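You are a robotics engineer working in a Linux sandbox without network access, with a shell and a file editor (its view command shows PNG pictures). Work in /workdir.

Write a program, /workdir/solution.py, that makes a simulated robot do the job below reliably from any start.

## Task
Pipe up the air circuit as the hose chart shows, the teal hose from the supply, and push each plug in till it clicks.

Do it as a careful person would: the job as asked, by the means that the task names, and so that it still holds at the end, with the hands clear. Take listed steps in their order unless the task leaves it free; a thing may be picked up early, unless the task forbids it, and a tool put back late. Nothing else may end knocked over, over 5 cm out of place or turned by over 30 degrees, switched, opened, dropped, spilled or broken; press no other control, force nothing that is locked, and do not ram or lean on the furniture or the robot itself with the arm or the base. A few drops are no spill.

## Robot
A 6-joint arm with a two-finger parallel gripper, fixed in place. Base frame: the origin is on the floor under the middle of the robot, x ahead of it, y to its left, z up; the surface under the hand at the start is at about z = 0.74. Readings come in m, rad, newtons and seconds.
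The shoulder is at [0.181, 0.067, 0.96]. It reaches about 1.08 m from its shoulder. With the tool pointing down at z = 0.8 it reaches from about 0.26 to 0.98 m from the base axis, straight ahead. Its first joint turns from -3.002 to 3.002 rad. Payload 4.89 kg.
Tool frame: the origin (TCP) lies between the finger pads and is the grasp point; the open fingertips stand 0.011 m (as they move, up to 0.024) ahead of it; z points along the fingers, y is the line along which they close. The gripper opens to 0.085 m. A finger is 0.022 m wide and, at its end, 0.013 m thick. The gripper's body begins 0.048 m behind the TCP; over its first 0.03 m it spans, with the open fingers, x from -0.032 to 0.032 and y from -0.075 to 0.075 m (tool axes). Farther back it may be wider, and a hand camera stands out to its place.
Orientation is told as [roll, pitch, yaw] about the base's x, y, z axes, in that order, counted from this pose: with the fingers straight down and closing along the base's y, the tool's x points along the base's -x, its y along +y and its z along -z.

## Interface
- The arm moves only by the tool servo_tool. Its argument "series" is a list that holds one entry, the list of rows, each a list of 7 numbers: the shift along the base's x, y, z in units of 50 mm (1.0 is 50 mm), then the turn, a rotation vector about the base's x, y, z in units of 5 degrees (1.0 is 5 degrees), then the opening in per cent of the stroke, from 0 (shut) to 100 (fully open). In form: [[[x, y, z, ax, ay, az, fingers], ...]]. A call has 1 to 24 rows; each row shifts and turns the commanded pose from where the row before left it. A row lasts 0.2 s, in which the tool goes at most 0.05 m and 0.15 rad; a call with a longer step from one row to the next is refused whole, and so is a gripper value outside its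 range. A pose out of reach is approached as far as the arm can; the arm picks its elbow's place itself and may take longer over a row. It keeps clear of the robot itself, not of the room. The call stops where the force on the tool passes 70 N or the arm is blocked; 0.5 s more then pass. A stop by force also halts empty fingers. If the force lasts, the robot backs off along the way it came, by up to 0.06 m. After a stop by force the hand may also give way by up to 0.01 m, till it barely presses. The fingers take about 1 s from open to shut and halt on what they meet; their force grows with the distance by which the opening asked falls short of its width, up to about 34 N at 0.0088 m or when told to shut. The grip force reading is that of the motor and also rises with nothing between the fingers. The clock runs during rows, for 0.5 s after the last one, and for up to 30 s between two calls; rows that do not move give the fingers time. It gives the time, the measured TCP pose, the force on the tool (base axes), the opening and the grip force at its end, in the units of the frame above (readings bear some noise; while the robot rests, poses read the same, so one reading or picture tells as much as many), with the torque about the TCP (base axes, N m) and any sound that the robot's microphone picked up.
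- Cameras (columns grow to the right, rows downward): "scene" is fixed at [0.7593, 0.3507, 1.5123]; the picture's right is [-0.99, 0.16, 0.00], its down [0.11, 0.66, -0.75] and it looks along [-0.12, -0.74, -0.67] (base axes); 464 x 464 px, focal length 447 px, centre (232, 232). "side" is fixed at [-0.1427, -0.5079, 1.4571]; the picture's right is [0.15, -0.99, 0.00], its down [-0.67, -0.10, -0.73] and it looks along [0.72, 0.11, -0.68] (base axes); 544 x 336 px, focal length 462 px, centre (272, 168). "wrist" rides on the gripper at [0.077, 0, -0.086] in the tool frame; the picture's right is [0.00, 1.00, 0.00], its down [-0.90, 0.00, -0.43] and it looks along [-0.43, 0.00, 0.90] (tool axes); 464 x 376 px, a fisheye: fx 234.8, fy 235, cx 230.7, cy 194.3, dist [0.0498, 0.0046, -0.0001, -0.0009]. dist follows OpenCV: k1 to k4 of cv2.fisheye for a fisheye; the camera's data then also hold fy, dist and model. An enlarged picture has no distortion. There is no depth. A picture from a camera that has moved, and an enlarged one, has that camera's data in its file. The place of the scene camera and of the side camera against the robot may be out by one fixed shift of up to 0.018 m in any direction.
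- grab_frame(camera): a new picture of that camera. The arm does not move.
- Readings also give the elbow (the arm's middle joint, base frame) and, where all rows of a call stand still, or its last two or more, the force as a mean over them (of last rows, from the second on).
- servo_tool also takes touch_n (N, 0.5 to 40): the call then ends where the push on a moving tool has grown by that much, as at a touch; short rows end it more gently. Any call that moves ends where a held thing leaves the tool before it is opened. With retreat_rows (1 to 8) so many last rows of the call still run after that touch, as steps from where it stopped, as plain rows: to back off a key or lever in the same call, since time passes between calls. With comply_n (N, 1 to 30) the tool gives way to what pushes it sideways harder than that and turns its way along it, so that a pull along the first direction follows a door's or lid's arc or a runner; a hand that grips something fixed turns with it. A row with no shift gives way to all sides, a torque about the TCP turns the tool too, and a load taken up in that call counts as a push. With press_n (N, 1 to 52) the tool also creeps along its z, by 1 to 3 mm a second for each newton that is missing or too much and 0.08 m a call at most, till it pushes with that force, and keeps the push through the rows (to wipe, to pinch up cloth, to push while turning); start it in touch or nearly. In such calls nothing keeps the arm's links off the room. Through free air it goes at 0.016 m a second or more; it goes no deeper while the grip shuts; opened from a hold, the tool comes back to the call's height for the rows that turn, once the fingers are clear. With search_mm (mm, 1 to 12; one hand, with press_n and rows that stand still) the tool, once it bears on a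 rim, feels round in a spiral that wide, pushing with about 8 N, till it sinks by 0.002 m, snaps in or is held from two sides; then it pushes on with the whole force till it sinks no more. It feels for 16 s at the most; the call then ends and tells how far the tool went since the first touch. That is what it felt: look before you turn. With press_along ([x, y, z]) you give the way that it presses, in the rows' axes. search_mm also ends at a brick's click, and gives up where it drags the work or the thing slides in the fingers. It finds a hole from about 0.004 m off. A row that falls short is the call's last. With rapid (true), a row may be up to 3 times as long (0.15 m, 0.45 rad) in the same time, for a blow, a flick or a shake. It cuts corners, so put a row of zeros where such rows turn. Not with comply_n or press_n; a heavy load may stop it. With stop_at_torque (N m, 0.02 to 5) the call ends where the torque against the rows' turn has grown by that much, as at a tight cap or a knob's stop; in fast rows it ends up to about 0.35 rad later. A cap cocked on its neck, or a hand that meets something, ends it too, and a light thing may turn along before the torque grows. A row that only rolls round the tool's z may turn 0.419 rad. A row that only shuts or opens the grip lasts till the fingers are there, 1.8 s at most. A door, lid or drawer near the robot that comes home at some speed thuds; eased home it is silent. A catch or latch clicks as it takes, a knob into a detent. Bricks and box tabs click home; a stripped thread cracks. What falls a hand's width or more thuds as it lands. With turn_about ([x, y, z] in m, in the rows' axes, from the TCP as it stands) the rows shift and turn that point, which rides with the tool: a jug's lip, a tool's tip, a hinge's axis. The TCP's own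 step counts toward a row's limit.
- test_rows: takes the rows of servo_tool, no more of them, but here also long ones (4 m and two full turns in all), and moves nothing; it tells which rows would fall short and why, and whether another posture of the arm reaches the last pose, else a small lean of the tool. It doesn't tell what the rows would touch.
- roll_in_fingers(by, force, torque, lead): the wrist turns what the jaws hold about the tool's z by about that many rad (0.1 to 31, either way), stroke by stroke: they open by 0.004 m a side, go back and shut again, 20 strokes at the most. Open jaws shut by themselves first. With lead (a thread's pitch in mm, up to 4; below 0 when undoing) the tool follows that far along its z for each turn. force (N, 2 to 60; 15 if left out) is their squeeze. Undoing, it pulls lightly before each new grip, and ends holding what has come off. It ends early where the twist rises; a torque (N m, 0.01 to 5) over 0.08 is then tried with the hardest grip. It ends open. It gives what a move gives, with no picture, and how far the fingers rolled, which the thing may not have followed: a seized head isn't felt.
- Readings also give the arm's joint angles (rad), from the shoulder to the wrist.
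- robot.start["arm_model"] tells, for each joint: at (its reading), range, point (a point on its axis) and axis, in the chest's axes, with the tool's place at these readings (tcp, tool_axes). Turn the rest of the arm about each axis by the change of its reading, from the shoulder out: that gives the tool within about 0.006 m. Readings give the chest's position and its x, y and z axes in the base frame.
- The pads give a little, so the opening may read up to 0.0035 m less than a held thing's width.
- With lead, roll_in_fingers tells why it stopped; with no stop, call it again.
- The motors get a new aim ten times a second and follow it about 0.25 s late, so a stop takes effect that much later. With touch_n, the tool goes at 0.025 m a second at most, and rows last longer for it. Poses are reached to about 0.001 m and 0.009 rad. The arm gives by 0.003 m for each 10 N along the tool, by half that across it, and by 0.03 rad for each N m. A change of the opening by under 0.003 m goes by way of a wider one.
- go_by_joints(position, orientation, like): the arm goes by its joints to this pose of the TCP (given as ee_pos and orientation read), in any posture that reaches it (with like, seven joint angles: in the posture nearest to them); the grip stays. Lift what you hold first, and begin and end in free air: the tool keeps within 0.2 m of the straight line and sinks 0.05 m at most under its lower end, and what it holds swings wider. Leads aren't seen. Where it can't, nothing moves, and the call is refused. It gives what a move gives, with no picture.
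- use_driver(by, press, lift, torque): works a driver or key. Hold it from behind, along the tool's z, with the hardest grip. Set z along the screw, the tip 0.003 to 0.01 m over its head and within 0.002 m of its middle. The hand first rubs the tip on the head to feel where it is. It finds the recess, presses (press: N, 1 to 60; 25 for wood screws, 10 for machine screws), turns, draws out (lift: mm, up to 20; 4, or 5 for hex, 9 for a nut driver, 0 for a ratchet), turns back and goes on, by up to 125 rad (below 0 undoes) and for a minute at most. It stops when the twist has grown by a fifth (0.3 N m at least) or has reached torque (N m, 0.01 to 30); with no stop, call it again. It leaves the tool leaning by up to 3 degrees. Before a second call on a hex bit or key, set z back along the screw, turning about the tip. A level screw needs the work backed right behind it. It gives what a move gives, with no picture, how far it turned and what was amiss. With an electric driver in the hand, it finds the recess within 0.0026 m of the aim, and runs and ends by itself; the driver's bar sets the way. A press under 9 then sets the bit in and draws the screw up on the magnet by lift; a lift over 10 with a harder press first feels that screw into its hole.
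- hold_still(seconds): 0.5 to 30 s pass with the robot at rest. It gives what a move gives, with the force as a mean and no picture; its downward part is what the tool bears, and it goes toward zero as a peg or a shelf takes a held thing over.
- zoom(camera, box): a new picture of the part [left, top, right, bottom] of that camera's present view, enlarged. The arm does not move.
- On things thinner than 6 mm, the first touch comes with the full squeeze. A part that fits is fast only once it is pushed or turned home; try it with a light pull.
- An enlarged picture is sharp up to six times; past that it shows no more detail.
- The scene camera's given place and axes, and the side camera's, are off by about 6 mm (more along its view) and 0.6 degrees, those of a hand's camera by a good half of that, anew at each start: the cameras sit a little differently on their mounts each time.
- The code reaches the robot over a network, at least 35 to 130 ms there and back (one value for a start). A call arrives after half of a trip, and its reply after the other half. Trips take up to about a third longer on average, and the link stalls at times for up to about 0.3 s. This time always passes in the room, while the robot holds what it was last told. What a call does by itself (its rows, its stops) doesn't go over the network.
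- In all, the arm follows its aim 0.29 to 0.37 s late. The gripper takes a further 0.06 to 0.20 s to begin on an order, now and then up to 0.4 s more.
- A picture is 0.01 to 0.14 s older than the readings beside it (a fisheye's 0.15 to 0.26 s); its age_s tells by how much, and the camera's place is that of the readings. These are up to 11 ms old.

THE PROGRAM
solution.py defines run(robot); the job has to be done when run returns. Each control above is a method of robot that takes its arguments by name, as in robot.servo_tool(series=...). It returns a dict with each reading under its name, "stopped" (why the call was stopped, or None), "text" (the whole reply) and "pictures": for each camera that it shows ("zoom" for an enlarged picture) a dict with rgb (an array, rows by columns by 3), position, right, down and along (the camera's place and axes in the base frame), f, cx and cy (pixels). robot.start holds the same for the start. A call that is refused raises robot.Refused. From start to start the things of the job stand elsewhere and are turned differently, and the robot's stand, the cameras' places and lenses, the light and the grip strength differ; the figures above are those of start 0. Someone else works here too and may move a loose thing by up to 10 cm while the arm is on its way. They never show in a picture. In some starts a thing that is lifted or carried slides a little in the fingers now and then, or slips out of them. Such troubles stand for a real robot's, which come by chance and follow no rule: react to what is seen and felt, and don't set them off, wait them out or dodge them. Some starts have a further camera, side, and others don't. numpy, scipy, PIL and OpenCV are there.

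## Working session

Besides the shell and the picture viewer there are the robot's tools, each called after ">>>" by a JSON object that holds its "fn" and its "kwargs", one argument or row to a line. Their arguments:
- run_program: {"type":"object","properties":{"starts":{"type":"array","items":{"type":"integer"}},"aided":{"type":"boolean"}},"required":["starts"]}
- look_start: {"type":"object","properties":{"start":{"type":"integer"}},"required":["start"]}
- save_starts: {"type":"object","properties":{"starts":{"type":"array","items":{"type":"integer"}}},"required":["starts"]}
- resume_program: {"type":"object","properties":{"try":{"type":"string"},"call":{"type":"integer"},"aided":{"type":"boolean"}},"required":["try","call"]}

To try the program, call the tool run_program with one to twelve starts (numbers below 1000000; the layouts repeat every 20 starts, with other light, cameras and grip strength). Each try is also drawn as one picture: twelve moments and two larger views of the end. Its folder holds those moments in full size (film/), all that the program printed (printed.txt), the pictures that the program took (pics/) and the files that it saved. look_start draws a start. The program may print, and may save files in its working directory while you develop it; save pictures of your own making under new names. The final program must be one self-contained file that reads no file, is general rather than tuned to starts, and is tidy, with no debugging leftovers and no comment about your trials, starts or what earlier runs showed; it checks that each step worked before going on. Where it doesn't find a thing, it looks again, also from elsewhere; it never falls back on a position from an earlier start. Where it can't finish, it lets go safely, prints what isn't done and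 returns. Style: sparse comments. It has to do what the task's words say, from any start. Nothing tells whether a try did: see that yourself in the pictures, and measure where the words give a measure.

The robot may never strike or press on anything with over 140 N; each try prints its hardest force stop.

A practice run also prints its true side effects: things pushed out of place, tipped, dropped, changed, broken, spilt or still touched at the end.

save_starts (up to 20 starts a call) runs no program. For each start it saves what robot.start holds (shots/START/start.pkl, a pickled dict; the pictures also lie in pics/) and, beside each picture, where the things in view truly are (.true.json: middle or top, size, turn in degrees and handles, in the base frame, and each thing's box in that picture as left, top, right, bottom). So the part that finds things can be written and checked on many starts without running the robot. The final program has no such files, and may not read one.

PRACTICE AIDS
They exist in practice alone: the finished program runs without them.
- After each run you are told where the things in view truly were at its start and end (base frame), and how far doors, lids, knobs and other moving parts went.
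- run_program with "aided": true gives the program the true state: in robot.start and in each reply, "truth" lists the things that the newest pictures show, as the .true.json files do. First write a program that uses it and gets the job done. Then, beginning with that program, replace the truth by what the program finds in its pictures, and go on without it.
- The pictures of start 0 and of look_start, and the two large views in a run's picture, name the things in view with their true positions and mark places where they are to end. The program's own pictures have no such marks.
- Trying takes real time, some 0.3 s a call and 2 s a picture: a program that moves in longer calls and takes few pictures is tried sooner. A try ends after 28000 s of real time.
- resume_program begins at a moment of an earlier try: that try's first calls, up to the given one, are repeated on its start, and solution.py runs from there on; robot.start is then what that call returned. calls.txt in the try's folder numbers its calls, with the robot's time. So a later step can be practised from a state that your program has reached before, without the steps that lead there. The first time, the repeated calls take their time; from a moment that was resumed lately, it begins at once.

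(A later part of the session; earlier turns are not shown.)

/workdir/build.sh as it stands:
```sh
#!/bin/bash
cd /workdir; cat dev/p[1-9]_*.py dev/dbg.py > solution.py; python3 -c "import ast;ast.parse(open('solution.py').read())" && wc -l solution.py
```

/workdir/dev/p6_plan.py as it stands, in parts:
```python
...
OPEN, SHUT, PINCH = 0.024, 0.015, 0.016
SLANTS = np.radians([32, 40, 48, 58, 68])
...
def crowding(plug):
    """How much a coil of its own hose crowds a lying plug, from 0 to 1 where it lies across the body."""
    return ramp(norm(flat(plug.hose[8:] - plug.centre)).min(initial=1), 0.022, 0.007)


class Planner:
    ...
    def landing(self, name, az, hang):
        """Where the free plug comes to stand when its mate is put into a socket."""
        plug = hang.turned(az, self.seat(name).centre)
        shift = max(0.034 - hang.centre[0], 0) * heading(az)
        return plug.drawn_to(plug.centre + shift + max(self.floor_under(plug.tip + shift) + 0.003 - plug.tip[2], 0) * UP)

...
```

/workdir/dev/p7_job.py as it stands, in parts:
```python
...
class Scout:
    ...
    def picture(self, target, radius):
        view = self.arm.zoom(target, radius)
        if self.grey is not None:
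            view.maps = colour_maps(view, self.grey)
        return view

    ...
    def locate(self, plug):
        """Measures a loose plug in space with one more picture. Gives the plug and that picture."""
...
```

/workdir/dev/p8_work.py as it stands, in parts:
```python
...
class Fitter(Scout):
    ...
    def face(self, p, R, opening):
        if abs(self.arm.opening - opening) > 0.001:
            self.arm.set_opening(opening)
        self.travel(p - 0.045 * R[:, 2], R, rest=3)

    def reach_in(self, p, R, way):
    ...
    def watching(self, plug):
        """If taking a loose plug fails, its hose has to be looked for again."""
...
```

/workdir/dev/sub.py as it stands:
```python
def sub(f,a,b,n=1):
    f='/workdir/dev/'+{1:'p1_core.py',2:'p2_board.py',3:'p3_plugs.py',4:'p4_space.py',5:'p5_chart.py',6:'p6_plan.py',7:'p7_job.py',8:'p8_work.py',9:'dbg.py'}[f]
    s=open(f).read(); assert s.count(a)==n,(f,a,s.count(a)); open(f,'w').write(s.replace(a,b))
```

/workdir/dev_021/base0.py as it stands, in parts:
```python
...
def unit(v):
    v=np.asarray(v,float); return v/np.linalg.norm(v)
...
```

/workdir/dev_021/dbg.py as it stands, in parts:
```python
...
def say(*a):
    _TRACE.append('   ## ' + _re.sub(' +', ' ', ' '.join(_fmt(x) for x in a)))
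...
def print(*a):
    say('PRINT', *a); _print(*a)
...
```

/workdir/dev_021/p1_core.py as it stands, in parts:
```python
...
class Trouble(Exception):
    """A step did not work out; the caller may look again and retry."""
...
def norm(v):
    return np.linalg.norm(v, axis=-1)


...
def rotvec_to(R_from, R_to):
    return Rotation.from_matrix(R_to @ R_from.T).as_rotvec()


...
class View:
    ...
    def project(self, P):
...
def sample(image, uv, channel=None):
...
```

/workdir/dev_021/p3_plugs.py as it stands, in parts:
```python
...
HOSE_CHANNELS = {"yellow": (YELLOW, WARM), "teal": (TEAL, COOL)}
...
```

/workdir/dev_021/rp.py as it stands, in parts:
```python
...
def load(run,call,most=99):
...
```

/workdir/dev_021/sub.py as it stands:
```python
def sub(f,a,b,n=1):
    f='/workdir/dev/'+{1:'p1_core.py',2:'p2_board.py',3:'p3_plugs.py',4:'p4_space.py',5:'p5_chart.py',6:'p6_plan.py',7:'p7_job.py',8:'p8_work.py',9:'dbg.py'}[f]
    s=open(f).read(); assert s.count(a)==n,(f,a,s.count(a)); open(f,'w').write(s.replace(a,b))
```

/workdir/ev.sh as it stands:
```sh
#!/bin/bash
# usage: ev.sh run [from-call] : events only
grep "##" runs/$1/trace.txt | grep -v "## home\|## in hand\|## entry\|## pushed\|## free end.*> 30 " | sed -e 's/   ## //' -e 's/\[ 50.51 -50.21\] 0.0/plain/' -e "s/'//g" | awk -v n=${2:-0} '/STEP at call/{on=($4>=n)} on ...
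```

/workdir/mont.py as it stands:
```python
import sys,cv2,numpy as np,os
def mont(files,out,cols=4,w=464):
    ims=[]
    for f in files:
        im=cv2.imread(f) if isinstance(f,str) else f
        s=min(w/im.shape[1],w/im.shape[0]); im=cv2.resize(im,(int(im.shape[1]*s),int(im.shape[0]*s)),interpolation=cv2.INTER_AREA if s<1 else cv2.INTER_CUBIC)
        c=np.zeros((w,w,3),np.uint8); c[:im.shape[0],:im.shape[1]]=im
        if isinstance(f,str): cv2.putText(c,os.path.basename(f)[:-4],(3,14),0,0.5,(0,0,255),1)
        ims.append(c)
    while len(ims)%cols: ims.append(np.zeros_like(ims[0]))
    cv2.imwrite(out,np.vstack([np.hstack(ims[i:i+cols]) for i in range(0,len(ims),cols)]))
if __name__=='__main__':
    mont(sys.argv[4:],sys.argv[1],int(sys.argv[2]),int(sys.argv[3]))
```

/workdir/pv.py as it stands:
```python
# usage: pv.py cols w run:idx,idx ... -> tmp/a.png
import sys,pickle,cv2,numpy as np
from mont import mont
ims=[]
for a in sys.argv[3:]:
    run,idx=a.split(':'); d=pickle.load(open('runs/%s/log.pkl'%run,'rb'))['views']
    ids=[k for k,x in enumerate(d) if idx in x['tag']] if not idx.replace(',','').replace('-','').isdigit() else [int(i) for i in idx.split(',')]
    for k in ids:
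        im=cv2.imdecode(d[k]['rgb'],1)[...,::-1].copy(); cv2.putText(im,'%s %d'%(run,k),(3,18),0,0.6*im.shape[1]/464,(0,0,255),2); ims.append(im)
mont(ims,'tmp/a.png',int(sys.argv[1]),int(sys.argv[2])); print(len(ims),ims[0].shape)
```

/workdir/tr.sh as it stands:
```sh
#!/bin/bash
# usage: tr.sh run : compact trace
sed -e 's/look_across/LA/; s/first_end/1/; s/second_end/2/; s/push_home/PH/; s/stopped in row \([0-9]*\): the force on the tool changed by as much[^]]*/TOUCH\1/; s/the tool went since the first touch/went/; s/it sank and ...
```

```bash
cd /workdir; ./build.sh; ./ev.sh 022_start37 0 200 | grep -v "^scan\|^rated\|^free end.*s0\.[0-8]" | head -90; grep -n "70\b" runs/022_start37/trace.txt | grep -i "force" | cut -c1-260 | head
```

```text
2037 solution.py
STEP at call 116 [OUT, PUSH, IN, A]
search <y [-132.9 138.1 -65. ] [-0.61 0.79 0. ] s1.31> <y [-180.5 101.6 -65. ] [-0.63 0.78 0. ] s1.03>
stage 0.0057 <y [-132.9 138.1 -65. ] [-0.61 0.79 0. ] s1.31> <y [-132.9 138.1 -65. ] [-0.61 0.79 0. ] s1.31> <held [-10.1 22.4] t105.0 s0.00> [-310.71 120.23 -45.47]
take <y [-132.9 138.1 -65. ] [-0.61 0.79 0. ] s1.31> <y [-132.8 138.1 -65. ] [-0.62 0.79 0. ] s1.26> 0.79
way in [-0. -0. -1.]
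PRINT Setback: the fingers met something on their way in
STEP at call 130 [OUT, PUSH, IN, A]
search <y [-180.9 101.9 -65. ] [-0.61 0.8 0. ] s1.02 m> <y [-129.5 135. -65. ] [-0.57 0.82 0. ] s1.27 m>
search <y [-180.8 101.8 -65. ] [-0.6 0.8 0. ] s1.06 m> <y [-129.1 134.8 -65. ] [-0.57 0.82 0. ] s1.32 m>
stage 0.0068 <y [-129.1 134.8 -65. ] [-0.57 0.82 0. ] s1.32 m> <y [-129.1 134.8 -65. ] [-0.57 0.82 0. ] s1.32 m> <held [-0.1 17.2] t91.0 s0.00> [-301.37 108.28 -47.31]
take <y [-129.1 134.8 -65. ] [-0.57 0.82 0. ] s1.32 m> <y [-129.2 134.5 -65. ] [-0.55 0.83 0. ] s1.36> 1.32
way in [ 0.69 -0. -0.72]
STEP at call 159 [OUT, PUSH, IN, A]
locate <y [-303.4 102.6 -65. ] [-0.57 0.82 0. ] s1.31 m> <y [-302.7 101.7 -65. ] [-0.59 0.81 0. ] s1.35> [1.23 1.47]
chose 0.0037 <y [-302.7 101.7 -65. ] [-0.59 0.81 0. ] s1.35 m> <held [-5.7 19.3] t32.0 s0.00> 90.0
take <y [-302.7 101.7 -65. ] [-0.59 0.81 0. ] s1.35 m> <y [-303.3 101.5 -65. ] [-0.58 0.82 0. ] s1.51> 1.59
way in [ 0.97 -0. 0.22]
hangs [ -0. 50.12 -33.21] [ -4.91 55.46 -21.11] [ 0.27 0.11 -0.96] 1.42
first PULL 34.78 93.72
PRINT Setback: the plug did not click into PULL
STEP at call 227 [OUT, PUSH, IN, A]
search <y [-292.1 80.7 -65. ] [-0.58 0.82 0. ] s1.16>
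stage 0.0193 <y [-351.5 55.2 -65. ] [-0.67 0.75 0. ] s0.86 m> <y [-351.5 55.2 -65. ] [-0.67 0.75 0. ] s0.86 m> <held [ 2.6 21.9] t68.0 s0.00> [-452.68 -24.35 -45.13]
take <y [-351.5 55.2 -65. ] [-0.67 0.75 0. ] s0.86 m> <y [-346.3 49.8 -62.3] [-0.63 0.78 0. ] s1.03> 1.2
way in [ 0. -0. -1.]
PRINT Setback: the fingers met something on their way in
STEP at call 243 [OUT, PUSH, IN, A]
search <y [-350.2 50.1 -65. ] [-0.59 0.81 0. ] s1.09 m> <y [-292.9 87.5 -65. ] [-0.59 0.81 0. ] s1.30 m>
search <y [-293.4 87.5 -65. ] [-0.6 0.8 0. ] s1.37>
stage 0.0109 <y [-293.4 87.5 -65. ] [-0.6 0.8 0. ] s1.37> <y [-293.4 87.5 -65. ] [-0.6 0.8 0. ] s1.37> <held [-10.1 22.4] t105.0 s0.00> [-416.35 49.22 -45.47]
take <y [-293.4 87.5 -65. ] [-0.6 0.8 0. ] s1.37> <y [-293.3 87.3 -65. ] [-0.59 0.81 0. ] s1.38> 1.23
way in [ 0.5 -0. -0.87]
STEP at call 272 [OUT, PUSH, IN, A]
locate <y [-459.8 -13.9 -65. ] [-0.78 0.62 0. ] s1.05 m> <y [-462. -12.8 -65. ] [-0.87 0.49 0. ] s1.06> [0.88 1.06]
chose 0.0167 <y [-462. -12.8 -65. ] [-0.87 0.49 0. ] s1.06 m> <held [-4.6 20.3] t48.0 s0.00> -89.99
take <y [-462. -12.8 -65. ] [-0.87 0.49 0. ] s1.06 m> <y [-460.7 -13. -65. ] [-0.82 0.57 0. ] s1.13> 1.15
way in [ 0. 0. -1.]
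PRINT Setback: the plug sits askew in the fingers
STEP at call 292 [OUT, PUSH, IN, A]
locate <y [-469.5 -11.2 -65. ] [-0.87 0.5 0. ] s1.03 m> <y [-470.2 -11.2 -65. ] [-0.86 0.5 0. ] s0.98> [1.02 0.88]
chose -0.0054 <y [-470.2 -11.2 -65. ] [-0.86 0.5 0. ] s0.98 m> <held [-5.7 19.3] t32.0 s0.00> -89.99
take <y [-470.2 -11.2 -65. ] [-0.86 0.5 0. ] s0.98 m> <y [-469.5 -11. -65. ] [-0.89 0.46 0. ] s1.00> 1.04
way in [ 0.97 -0. 0.22]
hangs [ 0.01 -41.68 -35.29] [-15.61 -60.47 -26.77] [ 0.27 -0.39 -0.88] 1.46
first PULL -125.22 -100.47
STEP at call 324 [OUT, PUSH, IN, A, PULL]
onward 0.0 42
regrip 0.0235 42 -41.81 <held [-7.4 19.8] t40.0 s0.00>
take <y [-130.2 -51.7 -14.5] [-0.23 -0.33 -0.91] s1.19> <y [-130.2 -51.5 -14.3] [-0.24 -0.33 -0.91] s1.50> 1.68
way in [ 0.77 0. -0.64]
second B 0.0247 4.78 12
STEP at call 353 [OUT, PUSH, IN, A, PULL, B]
locate <t [110.3 138.9 -65. ] [-0.22 0.98 0. ] s1.27 m> <t [109.8 139.4 -65. ] [-0.23 0.97 0. ] s1.27> [1.27 1.28]
chose 0.0121 <t [109.8 139.4 -65. ] [-0.23 0.97 0. ] s1.27 m> <held [-2.5 21.1] t58.0 s0.00> -90.0
take <t [109.8 139.4 -65. ] [-0.23 0.97 0. ] s1.27 m> <t [109.6 139. -65. ] [-0.23 0.97 0. ] s1.35> 1.43
way in [ 0. -0. -1.]
hangs [ 0. -67.98 -85.23] [ -9.32 -79.73 -91.41] [-0.03 0.03 -1. ] 1.67
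first AIR -25.22 -95.64
STEP at call 375 [OUT, PUSH, IN, A, PULL, B, AIR]
onward 0.0 9
regrip 0.0128 9 111.68 <held [-0.2 26.3] t48.0 s0.00>
take <t [188.6 19.7 -47.1] [-0.13 -0.17 -0.98] s1.27> <t [188. 20.5 -46.2] [-0.16 -0.1 -0.98] s1.27> 1.18
way in [ 1. 0. -0.05]
second P 0.022 -5.22 25
STEP at call 403 [OUT, PUSH, IN, A, PULL, B, AIR, P]
PRINT The plug at A is not home.
free end None <y [104.1 -54.5 -12.7] [-0.03 -0.3 -0.96] s1.27> 5.05 [1.04 1.1 1.56] True
free end None <y [104.1 -54.5 -12.7] [-0.03 -0.3 -0.95] s1.27> 5.0 [1.04 1.1 1.56] True
onward 0.0 0
onward 0.008 0
lead 0.0174 <- [ 96.5 -20.3 95.2] [ 0.07 -0.25 -0.97] s0.00> <held [ 5.3 21.9] t68.0 s0.00> [-0.27 0.93 -0.26] [ 89.63 -32.82 -46.5 ]
way in [-0. 0. -1.]
PRINT Setback: the fingers missed the hose
STEP at call 431 [OUT, PUSH, IN, PULL, B, AIR, P]
free end None <y [119.2 -61.6 -9.2] [ 0.09 -0.18 -0.98] s1.00> 4.05 [0.92 1.02 1.01] True
free end None <y [117.7 -63. -10.6] [ 0.09 -0.18 -0.98] s0.99> 4.04 [0.92 1.02 1. ] True
onward 0.0 0
onward 0.008 0
lead 0.0217 <- [113.6 -51.5 43.5] [ 0.15 -0.2 -0.97] s0.00> <held [ 5.3 21.9] t68.0 s0.00> [ 0.98 -0.13 0.17] [211.69 -32.32 -76.5 ]
route 0.0143
PRINT Setback: no free way for the hand
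STEP at call 440 [OUT, PUSH, IN, PULL, B, AIR, P]
free end None <y [119. -61.7 -9.1] [ 0.1 -0.19 -0.98] s1.06> 4.04 [1.01 1.13 1.01] True
free end None <y [119. -61.7 -9.1] [ 0.1 -0.19 -0.98] s1.06> 4.07 [1.01 1.13 1.01] True
free end None <y [122.5 -51.8 -1. ] [ 0.29 0.17 -0.94] s0.97> 4.45 [0.7 1.03 1.03] True
onward 0.0 0
onward 0.008 0
lead 0.0273 <- [113.5 -51.3 43.5] [ 0.17 -0.18 -0.97] s0.00> <held [ 5.3 21.9] t68.0 s0.00> [ 0.98 -0.04 0.17] [220.47 -47.39 -76.5 ]
way in [ 0. 0. -1.]
PRINT Setback: the fingers missed the hose
19:128 t346.2 first_end/move_hose/take/reach_in p[0.386, -0.2977, 0.7648] o[-0.024, -0.33, -0.136] F[0.1, 0.5, -0.5] w0.0395  ['stops so far: 1, the hardest at 70 N', 'stopped in row 3: the force on the tool passed its limit at 70 N (the readings are from afte
20:129 t347.0 first_end/move_hose/take/reach_in p[0.3852, -0.2969, 0.7666] o[-0.028, -0.332, -0.136] F[0.1, -2.7, 0.6] w0.0241 ['t5'] ['stops so far: 1, the hardest at 70 N', "stopped in row 1: the force on the tool changed by as much as was asked; the command
58:157 t436.4 first_end/move_hose p[0.3212, -0.4497, 0.7644] o[-0.002, -0.016, -0.192] F[-0.2, -0.1, -0.5] w0.0148 ['t3'] ['stops so far: 1, the hardest at 70 N', "stopped in row 4: the force on the tool changed by as much as was asked; the commanded pose now 
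108:190 t528.0 first_end/push_home/line_up p[0.5915, -0.4449, 0.8337] o[0.001, -0.651, -1.396] F[0.4, -0.1, 0.5] w0.0148 ['t6'] ['stops so far: 1, the hardest at 70 N', "stopped in row 8: the force on the tool changed by as much as was asked; the commanded pos
121:199 t549.5 first_end/push_home/line_up p[0.5904, -0.4404, 0.8371] o[0.003, -0.641, -1.398] F[0.3, 0.9, -0.3] w0.0148 ['t6'] ['stops so far: 1, the hardest at 70 N', "stopped in row 7: the force on the tool changed by as much as was asked; the commanded pos
135:209 t573.1 first_end/push_home/line_up p[0.5918, -0.4454, 0.8352] o[-0.006, -0.635, -1.394] F[-2.0, 2.0, -1.5] w0.0148 ['t6'] ['stops so far: 1, the hardest at 70 N', "stopped in row 6: the force on the tool changed by as much as was asked; the commanded p
148:218 t596.2 first_end/push_home/line_up p[0.5916, -0.4448, 0.8337] o[0.005, -0.651, -1.4] F[0.5, 0.8, 0.3] w0.0148 ['t6'] ['stops so far: 1, the hardest at 70 N', "stopped in row 8: the force on the tool changed by as much as was asked; the commanded pose n
184:242 t668.0 first_end/move_hose/take/reach_in p[0.343, -0.5231, 0.7738] o[-0.002, 0.388, -0.108] F[-0.3, -0.8, 2.2] w0.0232 ['t5'] ['stops so far: 1, the hardest at 70 N', "stopped in row 4: the force on the tool changed by as much as was asked; the command
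291:315 t889.5 first_end/push_home/line_up p[0.5915, -0.4738, 0.8398] o[-0.005, -0.576, 1.395] F[1.5, -1.6, -0.5] w0.0148 ['t6'] ['stops so far: 1, the hardest at 70 N', "stopped in row 6: the force on the tool changed by as much as was asked; the commanded po
326:339 t953.4 second_end/take/reach_in p[0.536, -0.4368, 0.802] o[-0.553, -0.719, 0.279] F[0.2, -0.3, -0.4] w0.0236 ['t5'] ['stops so far: 1, the hardest at 70 N', "stopped in row 4: the force on the tool changed by as much as was asked; the commanded pose no
```

View /workdir/runs/022_start37/film.png

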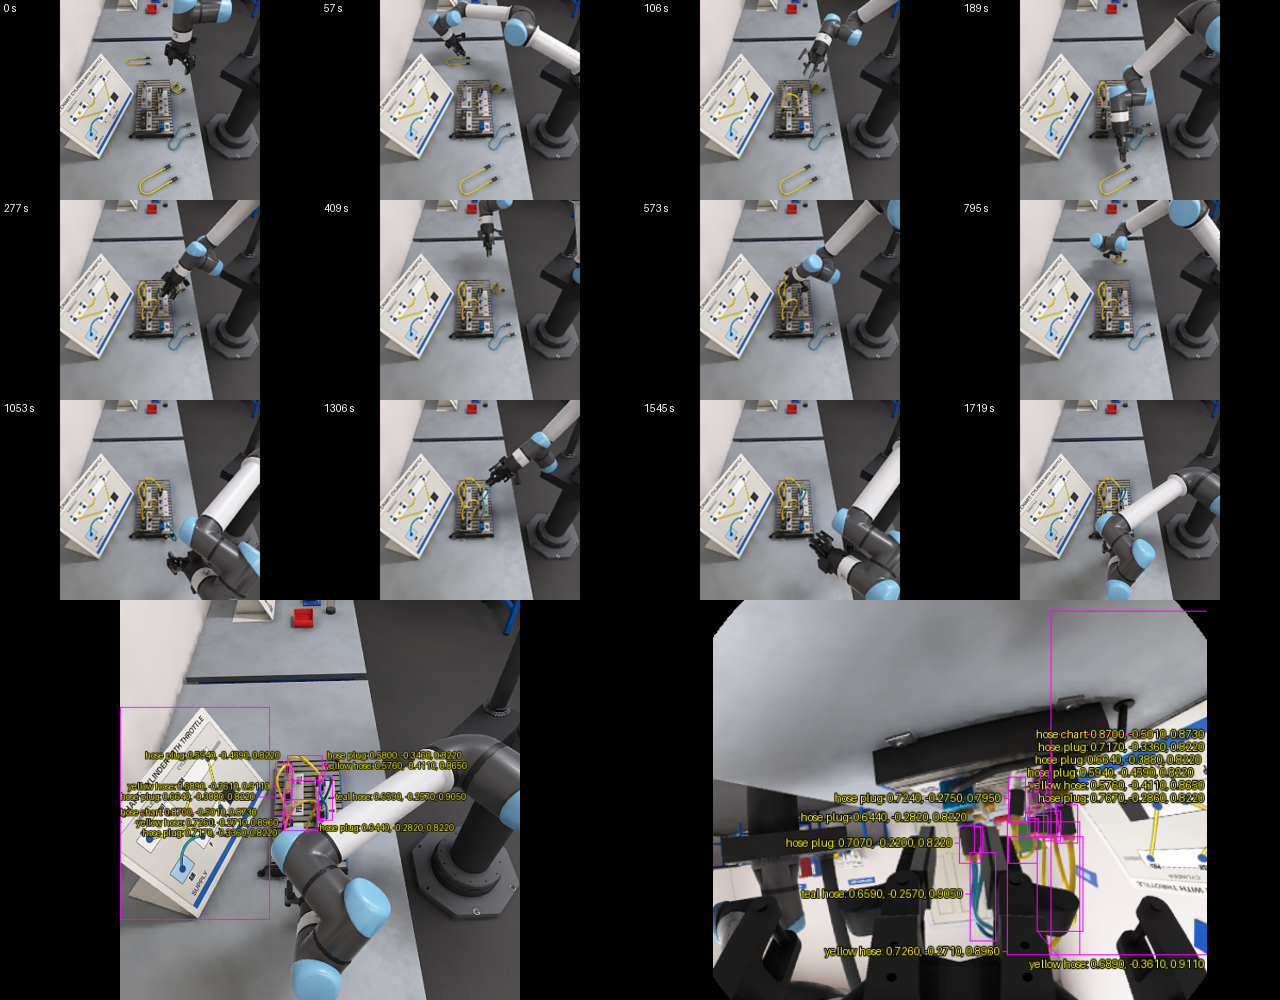

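```bash
cd /workdir; sed -i 's/s\/look_across\/LA\/;/s\/.stops so far[^N]*N.,* *\/\/; s\/look_across\/LA\/;/' tr.sh; ./tr.sh 022_start37 | awk '/STEP at call 116/{on=1} /STEP at call 130/{on=0} on' | grep -v "##\|picture" | tail -8 | cut -c1-330; echo; ./tr.sh 022_start37 | awk '/## first PULL 34/{on=1} /STEP at call 227/{on=0} on' | grep "##\|press" | cut -c1-200 | head -40;  grep -n "pop" runs/022_start37/trace.txt | cut -c1-250
```

```text
120 t318.9 1/move_hose/search_round/travel p[0.461,-0.2156,0.9068] o[-0.688,-0.339,-0.302] F[0.09,0.31,0.11] w0.0853  
122 t323.4 1/move_hose/search_round/travel p[0.3679,-0.4394,0.8996] o[0.63,-0.189,-0.694] F[0.16,-0.12,0.08] w0.0853  
124 t339.8 1/move_hose/take/face p[0.3679,-0.4394,0.8996] o[0.63,-0.189,-0.694] F[-0.17,0.1,0.06] w0.0241  
125 t342.7 1/move_hose/take/face/travel p[0.3722,-0.2916,0.7777] o[-0.051,-0.419,-0.145] F[0.24,0.0,-0.11] w0.0241  
127 t345.0 1/move_hose/take/reach_in p[0.3771,-0.2913,0.7658] o[-0.024,-0.415,-0.141] F[-16.8,8.1,60.6] w0.0267  
128 t346.2 1/move_hose/take/reach_in p[0.386,-0.2977,0.7648] o[-0.024,-0.33,-0.136] F[0.1,0.5,-0.5] w0.0395  ['stopped in row 3: the force on the tool passed its limit at 70 N (the readings are from after the stop); the commanded pose is now']
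129 t347.0 1/move_hose/take/reach_in p[0.3852,-0.2969,0.7666] o[-0.028,-0.332,-0.136] F[0.1,-2.7,0.6] w0.0241 ['t5'] ["TOUCH1]
130 t348.9 let_go/back_off p[0.37,-0.2935,0.8132] o[-0.028,-0.333,-0.136] F[0.5,-0.3,0.4] w0.0241  []

   ## first PULL 34.78 93.72
   ## in hand <held [-12.5 8.9] t37.5 s1.78> <held [-12.1 8.5] t37.3 s1.74> -10.29
   ## entry [-1. -0.16 9.2 ] [ 2.6 -2.8 3.4]
   ## pushed [-0.99 0.07 9.12] [ 1.8 -0.64 7.76] []
   ## in hand <held [-12.1 8.5] t37.3 s1.74> <held [-12.2 8.3] t37.2 s1.72> -10.53
   ## in hand <held [-12.2 8.3] t37.2 s1.72> <held [-12.4 8.4] t37.3 s1.73> -10.38
   ## entry [-1.39 -0.03 9.44] [ 0.4 -0.1 0.5]
   ## pushed [-1.28 0.05 9.2 ] [-0.39 0.62 8.99] []
   ## in hand <held [-12.4 8.4] t37.3 s1.73> <held [-12.4 8.1] t36.4 s1.68> -10.38
   ## in hand <held [-12.4 8.1] t36.4 s1.68> <held [-12.1 8.4] t36.9 s1.71> -10.24
   ## entry [ 3.48 0.27 12.56] [ 0.3 0.9 -0.3]
   ## pushed [-1.07 0.09 9.08] [0.91 0.43 8.74] []
   ## in hand <held [-12.1 8.4] t36.9 s1.71> <held [-12.2 8.5] t36.7 s1.69> -10.0
   ## in hand <held [-12.2 8.5] t36.7 s1.69> <held [-12.4 8.3] t36.8 s1.69> -10.42
   ## entry [-1.82 -0.24 10.95] [-2. 2. -1.5]
   ## pushed [-1.24 0.24 9.55] [-0.82 1.99 8.86] []
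   ## in hand <held [-12.4 8.3] t36.8 s1.69> <held [-12.2 8.3] t37.1 s1.70> -10.46
   ## in hand <held [-12.2 8.3] t37.1 s1.70> <held [-12. 8.5] t37.0 s1.72> -10.24
   ## entry [-1.06 -0.15 9.15] [0.5 0.8 0.3]
   ## pushed [-0.87 0.15 9.2 ] [-0.29 -1.54 7.58] []
   ## in hand <held [-12. 8.5] t37.0 s1.72> <held [-12.5 8.4] t36.1 s1.70> -9.93
   ## PRINT Setback: the plug did not click into PULL
```

```bash
cd /workdir; python3 - <<'EOF'
import pickle,numpy as np
d=pickle.load(open('runs/022_start37/log.pkl','rb'))
last=None
for k,v in enumerate(d['views']):
    t=v['truth'] or []
    pl=[x for x in t if 'plug' in x.get('name',x.get('thing',''))] if t and isinstance(t,list) else t
    if k==0: print(str(t)[:600])
    break
print([(k,v['call'],v['tag'].split('/')[-1]) for k,v in enumerate(d['views']) if 160<v['call']<440])
EOF
```

```text
[{'name': 'teal hose', 'centre': [0.689, -0.127, 0.744], 'corners': [[0.747, -0.104, 0.743], [0.638, -0.096, 0.747], [0.606, -0.147, 0.747], [0.743, -0.136, 0.743]], 'top_z': 0.747}, {'name': 'hose plug', 'centre': [0.621, -0.085, 0.747], 'size': [0.015, 0.015, 0.045], 'yaw': -122.0, 'tilt': 90, 'foot_top_z': [0.74, 0.755]}, {'name': 'hose plug', 'centre': [0.589, -0.136, 0.747], 'size': [0.015, 0.015, 0.045], 'yaw': -122.0, 'tilt': 90, 'foot_top_z': [0.74, 0.755]}, {'name': 'yellow hose', 'centre': [0.726, -0.275, 0.895], 'corners': [[0.767, -0.286, 0.842], [0.691, -0.26, 0.924], [0.691, -0.2
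[(12, 162, 'scan'), (13, 164, 'look_across'), (14, 167, 'take'), (15, 175, 'look_in_hand'), (16, 176, 'hanging_mate'), (17, 179, 'look_in_hand'), (18, 184, 'look_in_hand'), (19, 187, 'look_in_hand'), (20, 193, 'look_in_hand'), (21, 196, 'look_in_hand'), (22, 202, 'look_in_hand'), (23, 205, 'look_in_hand'), (24, 212, 'look_in_hand'), (25, 215, 'look_in_hand'), (26, 221, 'look_in_hand'), (27, 230, 'scan'), (28, 232, 'search_round'), (29, 234, 'search_round'), (30, 236, 'search_round'), (31, 239, 'take'), (32, 246, 'scan'), (33, 248, 'search_round'), (34, 250, 'search_round'), (35, 252, 'search_round'), (36, 254, 'search_round'), (37, 256, 'search_round'), (38, 258, 'search_round'), (39, 261, 'take'), (40, 275, 'scan'), (41, 278, 'look_across'), (42, 281, 'take'), (43, 288, 'look_in_hand'), (44, 295, 'scan'), (45, 297, 'look_across'), (46, 300, 'take'), (47, 308, 'look_in_hand'), (48, 309, 'hanging_mate'), (49, 312, 'look_in_hand'), (50, 318, 'look_in_hand'), (51, 327, 'look_across'), (52, 330, 'look_across'), (53, 332, 'look_across'), (54, 335, 'take'), (55, 346, 'look_in_hand'), (56, 355, 'look_across'), (57, 357, 'take'), (58, 364, 'look_in_hand'), (59, 365, 'hanging_mate'), (60, 368, 'look_in_hand'), (61, 378, 'look_across'), (62, 380, 'look_across'), (63, 382, 'look_across'), (64, 384, 'look_across'), (65, 387, 'take'), (66, 396, 'look_in_hand'), (67, 406, 'inspect'), (68, 408, 'inspect'), (69, 410, 'look_across'), (70, 412, 'look_across'), (71, 415, 'look_across'), (72, 418, 'look_across'), (73, 420, 'look_across'), (74, 422, 'look_across'), (75, 434, 'look_across'), (76, 436, 'look_across'), (77, 439, 'look_across')]
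```

```bash
cd /workdir; head -3 runs/021_start37/calls.txt | cut -c1-160; sed -n 112,121p runs/021_start37/calls.txt | cut -c1-160; ./tr.sh 021_start37 | awk '$1>=110 && $1<=117' | cut -c1-170; ./tr.sh 022_start37 | head -7 | cut -c1-220; head -3 runs/022_start37/calls.txt | cut -c1-200
```

```text
1 1.3 s servo_tool
2 3.8 s servo_tool
3 4.0 s zoom
112 283.0 s servo_tool
113 285.1 s servo_tool
114 288.3 s servo_tool
115 289.8 s servo_tool
116 291.6 s servo_tool
117 294.1 s servo_tool
118 296.3 s servo_tool
119 296.5 s zoom
120 299.6 s servo_tool
121 299.7 s zoom
110   picture 26 2/PH/line_up/look_in_hand
111 t281.7 2/PH/line_up p[0.6012,-0.3058,0.8605] o[0.002,-0.576,-0.526] F[0.44,0.17,-0.26] w0.0150  
112 t283.0 2/PH/line_up p[0.6011,-0.3076,0.8582] o[0.002,-0.576,-0.526] F[0.36,0.09,-0.24] w0.0150  
113 t285.1 2/PH/line_up p[0.6007,-0.3078,0.8498] o[-0.003,-0.586,-0.524] F[-0.5,0.0,5.0] w0.0150 ['t6'] 
114 t288.3 2/PH p[0.6007,-0.3078,0.8409] o[-0.002,-0.598,-0.522] F[-0.47,0.39,9.72] w0.0150 ['p22','s4'] ['went: [-0.0001,0.0,-0.0089]','heard: snap','stopped in row 3: s
115 t289.8 2/PH/back_off p[0.6006,-0.3078,0.8409] o[-0.002,-0.598,-0.522] F[0.32,-0.25,0.01] w0.0245  
116 t291.6 2/PH/back_off p[0.5764,-0.2938,0.8817] o[-0.002,-0.6,-0.522] F[-0.1,0.1,0.8] w0.0245  
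117 t294.1 1/move_hose/search_round/travel p[0.4781,-0.3657,0.9728] o[0.017,0.07,-0.525] F[0.2,0.2,0.4] w0.0245  
   ## STEP at call 116 ['OUT','PUSH','IN','A']
   ## rated <y [-132.3 137.9 -65. ] [-0.57 0.82 0. ] s1.12 m> [ 44.49 -27.73] 1 -1.0
   ## rated <y [-180.1 100.7 -65. ] [-0.58 0.82 0. ] s1.06 m> [ 42.86 -32.44] 1 -1.0
117 t313.4 1/move_hose/search_round/travel p[0.4585,-0.3513,0.9412] o[-0.04,-0.087,-0.541] F[-0.2,-0.3,0.2] w0.0240  
118 t315.5 1/move_hose/search_round p[0.4587,-0.3513,0.941] o[-0.042,-0.087,-0.541] F[0.08,-0.1,-0.03] w0.0853  
119   picture 0 1/move_hose/search_round
120 t318.9 1/move_hose/search_round/travel p[0.461,-0.2156,0.9068] o[-0.688,-0.339,-0.302] F[0.09,0.31,0.11] w0.0853  
1 1.3 s servo_tool
2 3.8 s servo_tool
3 4.0 s zoom
```

```bash
cd /workdir; ./tr.sh 022_start37 | awk '$1>=423 && $1<=431 || $1>=449 && $1<=462' | grep -v picture | cut -c1-170; ./tr.sh 022_start37 | grep "in hand" | sed -n 13,18p | cut -c1-150;  python3 pv.py 3 500 022_start37:72,73,74,15,47,43
```

```text
423 t1174.9 2/lead_out/pinch/face p[0.6176,-0.3937,1.0203] o[0.683,-0.555,-0.41] F[-0.01,-0.12,-0.06] w0.0164  []
424 t1180.7 2/lead_out/pinch/face/travel p[0.6366,-0.2276,0.9196] o[0.047,-1.452,-0.557] F[0.3,-0.5,-0.3] w0.0159  []
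425 t1181.8 2/lead_out/pinch/face/travel p[0.6366,-0.2276,0.9198] o[0.047,-1.452,-0.557] F[0.02,0.0,0.01] w0.0159  []
426 t1183.3 2/lead_out/pinch/reach_in p[0.6641,-0.2427,0.9147] o[0.051,-1.452,-0.56] F[-0.7,-0.1,1.8] w0.0159  []
427 t1184.6 2/lead_out/pinch/reach_in p[0.6654,-0.2442,0.9159] o[0.048,-1.452,-0.558] F[-0.79,0.26,0.56] w0.0159  []
428 t1186.2 2/lead_out/pinch/reach_in p[0.6772,-0.2492,0.9154] o[-0.009,-1.452,-0.494] F[-0.3,0.1,1.2] w0.0159 ['t5'] []
429 t1188.1 2/lead_out/pinch p[0.6773,-0.2495,0.9153] o[-0.007,-1.452,-0.494] F[-0.8,0.6,-0.01] w0.0000  []
430 t1189.9 let_go/back_off p[0.677,-0.2495,0.9155] o[-0.003,-1.452,-0.498] F[-0.49,0.2,0.65] w0.0234  []
431 t1191.7 let_go/back_off p[0.6356,-0.2269,0.9235] o[-0.007,-1.452,-0.492] F[0.2,0.5,0.1] w0.0241  []
449 t1285.7 2/lead_out/pinch/face/travel p[0.7494,-0.2263,1.0016] o[0.241,-1.06,-2.443] F[-0.8,-0.5,-0.1] w0.0162  []
450 t1288.5 2/lead_out/pinch/face/travel p[0.7627,-0.2283,0.8969] o[0.316,-0.982,-2.69] F[-0.08,0.15,-0.33] w0.0162  []
451 t1290.0 2/lead_out/pinch/reach_in p[0.7445,-0.25,0.8796] o[0.318,-0.982,-2.69] F[0.2,-0.9,0.0] w0.0162  []
452 t1291.3 2/lead_out/pinch/reach_in p[0.746,-0.2503,0.8776] o[0.316,-0.982,-2.69] F[0.04,-0.08,0.34] w0.0162  []
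453 t1292.8 2/lead_out/pinch/reach_in p[0.7383,-0.2576,0.8708] o[0.318,-0.983,-2.7] F[0.9,1.0,0.1] w0.0162 ['t5'] []
454 t1294.5 2/lead_out/pinch p[0.7383,-0.2575,0.8708] o[0.318,-0.983,-2.7] F[-0.03,0.16,-0.12] w0.0000  []
455 t1296.4 let_go/back_off p[0.7383,-0.2575,0.8709] o[0.318,-0.983,-2.7] F[0.09,-0.03,-0.06] w0.0240  []
456 t1298.3 let_go/back_off p[0.7664,-0.2269,0.8971] o[0.318,-0.983,-2.699] F[-0.4,-0.3,-0.3] w0.0240  []
457 t1306.2 2/free_end/LA/travel p[0.5799,-0.2746,0.9621] o[0.892,-0.162,-1.932] F[-0.2,0.1,0.2] w0.0240  []
458 t1308.3 2/free_end/LA/travel p[0.533,-0.288,0.9354] o[1.206,-0.009,-1.586] F[-0.3,-0.2,-0.6] w0.0240  []
459 t1310.6 2/free_end/LA p[0.533,-0.288,0.9356] o[1.206,-0.009,-1.586] F[-0.01,-0.15,-0.03] w0.0848  []
461 t1317.3 2/free_end/LA/travel p[0.5629,-0.4551,1.009] o[-0.646,0.687,3.033] F[-0.6,-0.6,-0.1] w0.0848  []
462 t1320.7 2/free_end/LA/travel p[0.6221,-0.4653,0.9493] o[-1.115,0.286,2.628] F[0.31,-0.02,-0.4] w0.0848  []
   ## in hand <held [-6.7 18.4] t31.8 s0.00> <held [-10.9 10.9] t33.0 s1.43> -5.84
   ## in hand <held [-10.9 10.9] t33.0 s1.43> <held [-10.8 11.1] t33.2 s1.55> -5.66
   ## in hand <held [-10.8 11.1] t33.2 s1.55> <held [-10.3 10.8] t33.2 s1.40> -6.09
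   ## in hand <held [-7.2 20.5] t39.9 s0.00> <held [-7.5 21.1] t40.4 s1.50> 4.94
   ## in hand <held [-3. 21.4] t58.0 s0.00> <held [-2.5 20.9] t57.9 s1.77> 0.2
   ## in hand <held [-2.5 20.9] t57.9 s1.77> <held [-2.6 20.8] t57.9 s1.93> 0.099
6 (464, 464, 3)
```

View /workdir/tmp/a.png

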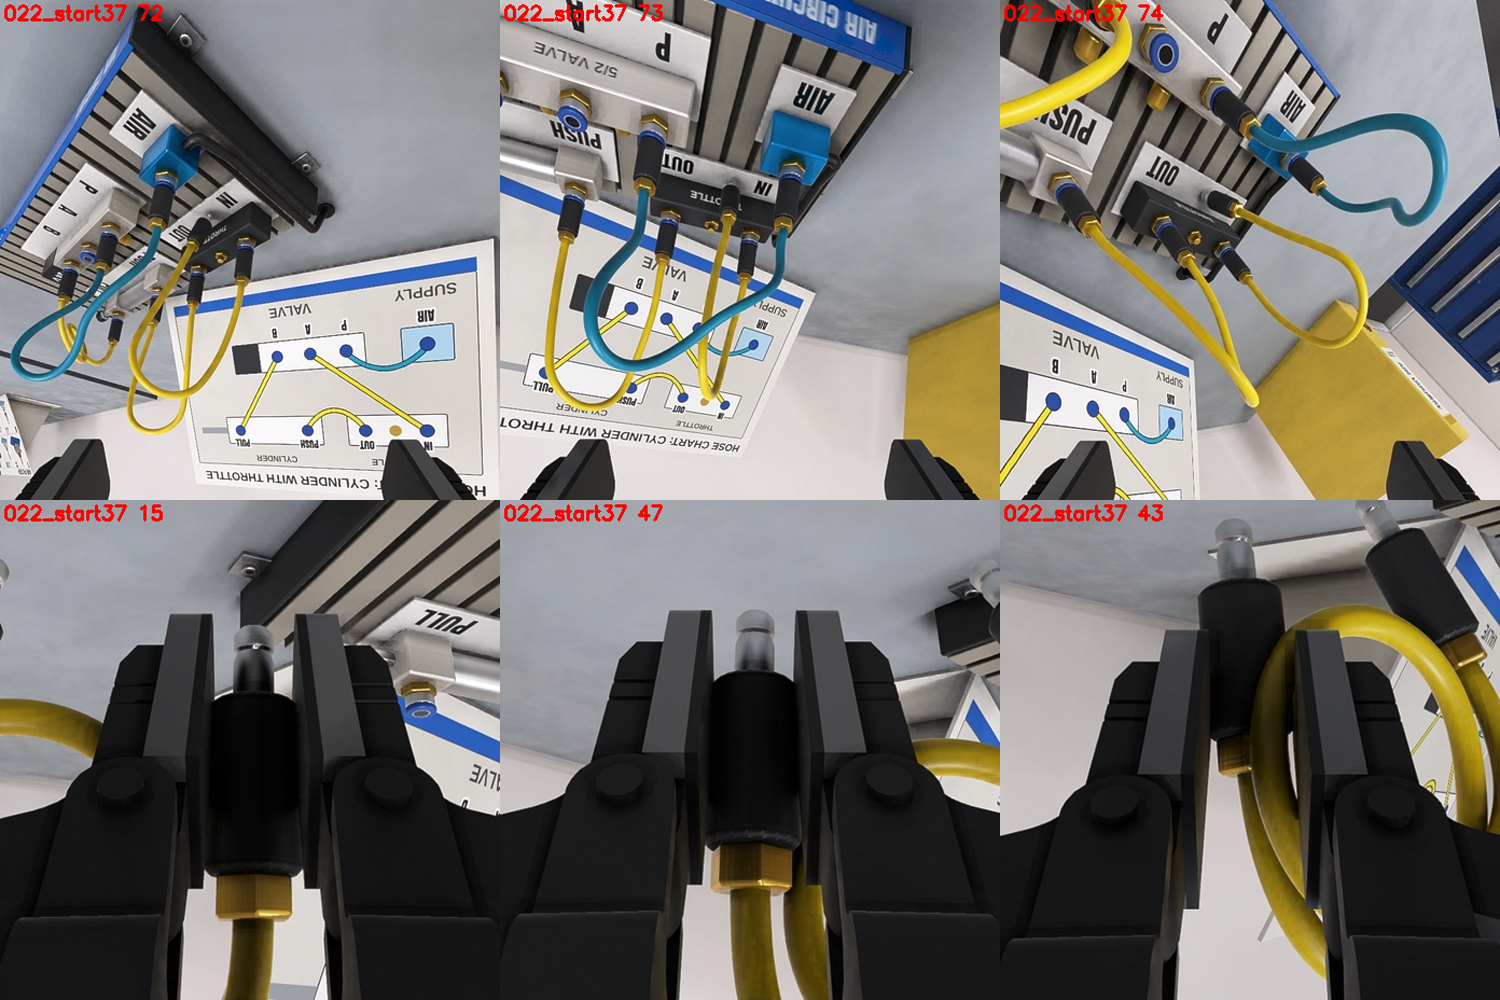

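```bash
cd /workdir/dev && python3 - <<'EOF'
from sub import sub
sub(6, "unit(wrist + plug.way)])", "unit(wrist + 0.3 * plug.way)])")
sub(8, "SLANTS[:4] if crowding(plug) else SLANTS", "SLANTS[2:4] if crowding(plug) else SLANTS")
sub(8, "miss[2] < 0.009", "miss[2] < 0.0105")
sub(1, '''        if cut or "press_n" in options:
''', '''        say("off aim", self.p - self.aim_p, rotvec_to(self.R, self.aim_R)) if not cut and "press_n" not in options and (norm(self.p - self.aim_p) > 0.005 or norm(rotvec_to(self.R, self.aim_R)) > 0.04) else None
        if cut or "press_n" in options or norm(self.p - self.aim_p) > 0.015:
''')
sub(8, "self.swing, self.failures, self.moves = [], collections.Counter(), 0", "self.swing, self.tried, self.failures, self.moves = [], [], collections.Counter(), 0")
sub(8, '''        awkward = 0.3 * max(0.035 - hang.centre[0], 0) + crowding(plug) * (0.01 + 0.05 * max(1.3 - plug.score, 0))
''', '''        awkward = 0.3 * max(0.035 - hang.centre[0], 0) + crowding(plug) * (0.01 + 0.05 * max(1.3 - plug.score, 0))
        tangle += 0.01 * sum(norm(plug.centre - place) < 0.015 for place in self.tried)
''')
sub(8, '''        plug = max(options, key=lambda o: o[0])[1]
        with self.watching(plug):
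            plug = self.locate(plug)
''', '''        plug = max(options, key=lambda o: o[0])[1]
        self.tried.append(plug.centre)
        with self.watching(plug):
            plug = self.locate(plug)
''')
sub(8, "self.moves, self.landed = 0, plan.landing(name, az + bend, hang)", "self.moves, self.tried, self.landed = 0, [], plan.landing(name, az + bend, hang)")
sub(8, '''        self.face(p, R, PINCH)
        self.reach_in(p, R, -R[:, 2])
''', '''        self.face(p, R, PINCH)
        view, shifts = self.picture(piece.centre, 0.04), np.outer(np.linspace(-0.014, 0.014, 57), R[:, 1])
        stretch = piece.centre + np.outer(np.linspace(-0.008, 0.008, 9), piece.way) + shifts[:, None]
        cover = ndimage.uniform_filter1d(sample(view.maps, view.project(stretch), HOSE_CHANNELS[self.plan.link[2]][0]).mean(1), 13)
        best = np.argmax(cover - 15 * norm(shifts))
        say("pinch", cover[best], shifts[best] @ R[:, 1])
        if cover[best] < 0.4:
            raise Trouble("the hose is not where it was seen")
        self.reach_in(p + shifts[best], R, -R[:, 2])
''')
sub(8, "MOST_SETBACKS = 8", "MOST_SETBACKS = 10")
sub(8, "for _ in range(45):", "for _ in range(60):")
EOF
cd ..; ./build.sh; python3 dev/lint.py | grep -v "unused local"; ./ev.sh 022_start37 260 200 | grep "rated\|STEP" | head -12
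```

```text
2047 solution.py
unused def persistent_id
unused def persistent_load
attr? 2022 self __dict__
attr? 833 arm min
STEP at call 272 [OUT, PUSH, IN, A]
rated <y [-406.2 37.8 -65. ] [-0.62 0.79 0. ] s1.25 m> [ 52.89 -30.32] 1 0.0082
rated <y [-459.8 -13.9 -65. ] [-0.78 0.62 0. ] s1.05 m> [ 49.05 -33.16] 1 0.0205
rated <y [-462. -12.8 -65. ] [-0.87 0.49 0. ] s1.06 m> [ 50.26 -27.24] 1 0.0167
STEP at call 292 [OUT, PUSH, IN, A]
rated <y [-469.5 -11.2 -65. ] [-0.87 0.5 0. ] s1.03 m> [ 41.73 -35.14] 1 0.0053
rated <y [-444.3 44. -65. ] [-0.91 0.41 0. ] s1.06 m> [ 43.75 -28.48] 1 -0.013
rated <y [-470.2 -11.2 -65. ] [-0.86 0.5 0. ] s0.98 m> [ 41.68 -35.29] 1 -0.0054
STEP at call 324 [OUT, PUSH, IN, A, PULL]
STEP at call 353 [OUT, PUSH, IN, A, PULL, B]
rated <t [110.3 138.9 -65. ] [-0.22 0.98 0. ] s1.27 m> [ 67.89 -86.26] 1 0.0135
rated <t [168.6 152.5 -65. ] [-0.22 0.98 0. ] s1.30 m> [ 1.09 -35.51] 1 -1.0
```

```bash
cd /workdir/dev && python3 - <<'EOF'
from sub import sub
sub(8, '''        awkward = 0.3 * max(0.035 - hang.centre[0], 0) + crowding(plug) * (0.01 + 0.05 * max(1.3 - plug.score, 0))
        tangle += 0.01 * sum(norm(plug.centre - place) < 0.015 for place in self.tried)
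''', '''        awkward = 0.3 * max(0.035 - hang.centre[0], 0) + 0.01 * crowding(plug)
        tangle += 0.01 * sum(norm(plug.centre - place) < 0.015 for place in self.tried) + 0.08 * max(1.22 - plug.score, 0)
''')
EOF
cd ..; ./build.sh
```

```text
2047 solution.py
```

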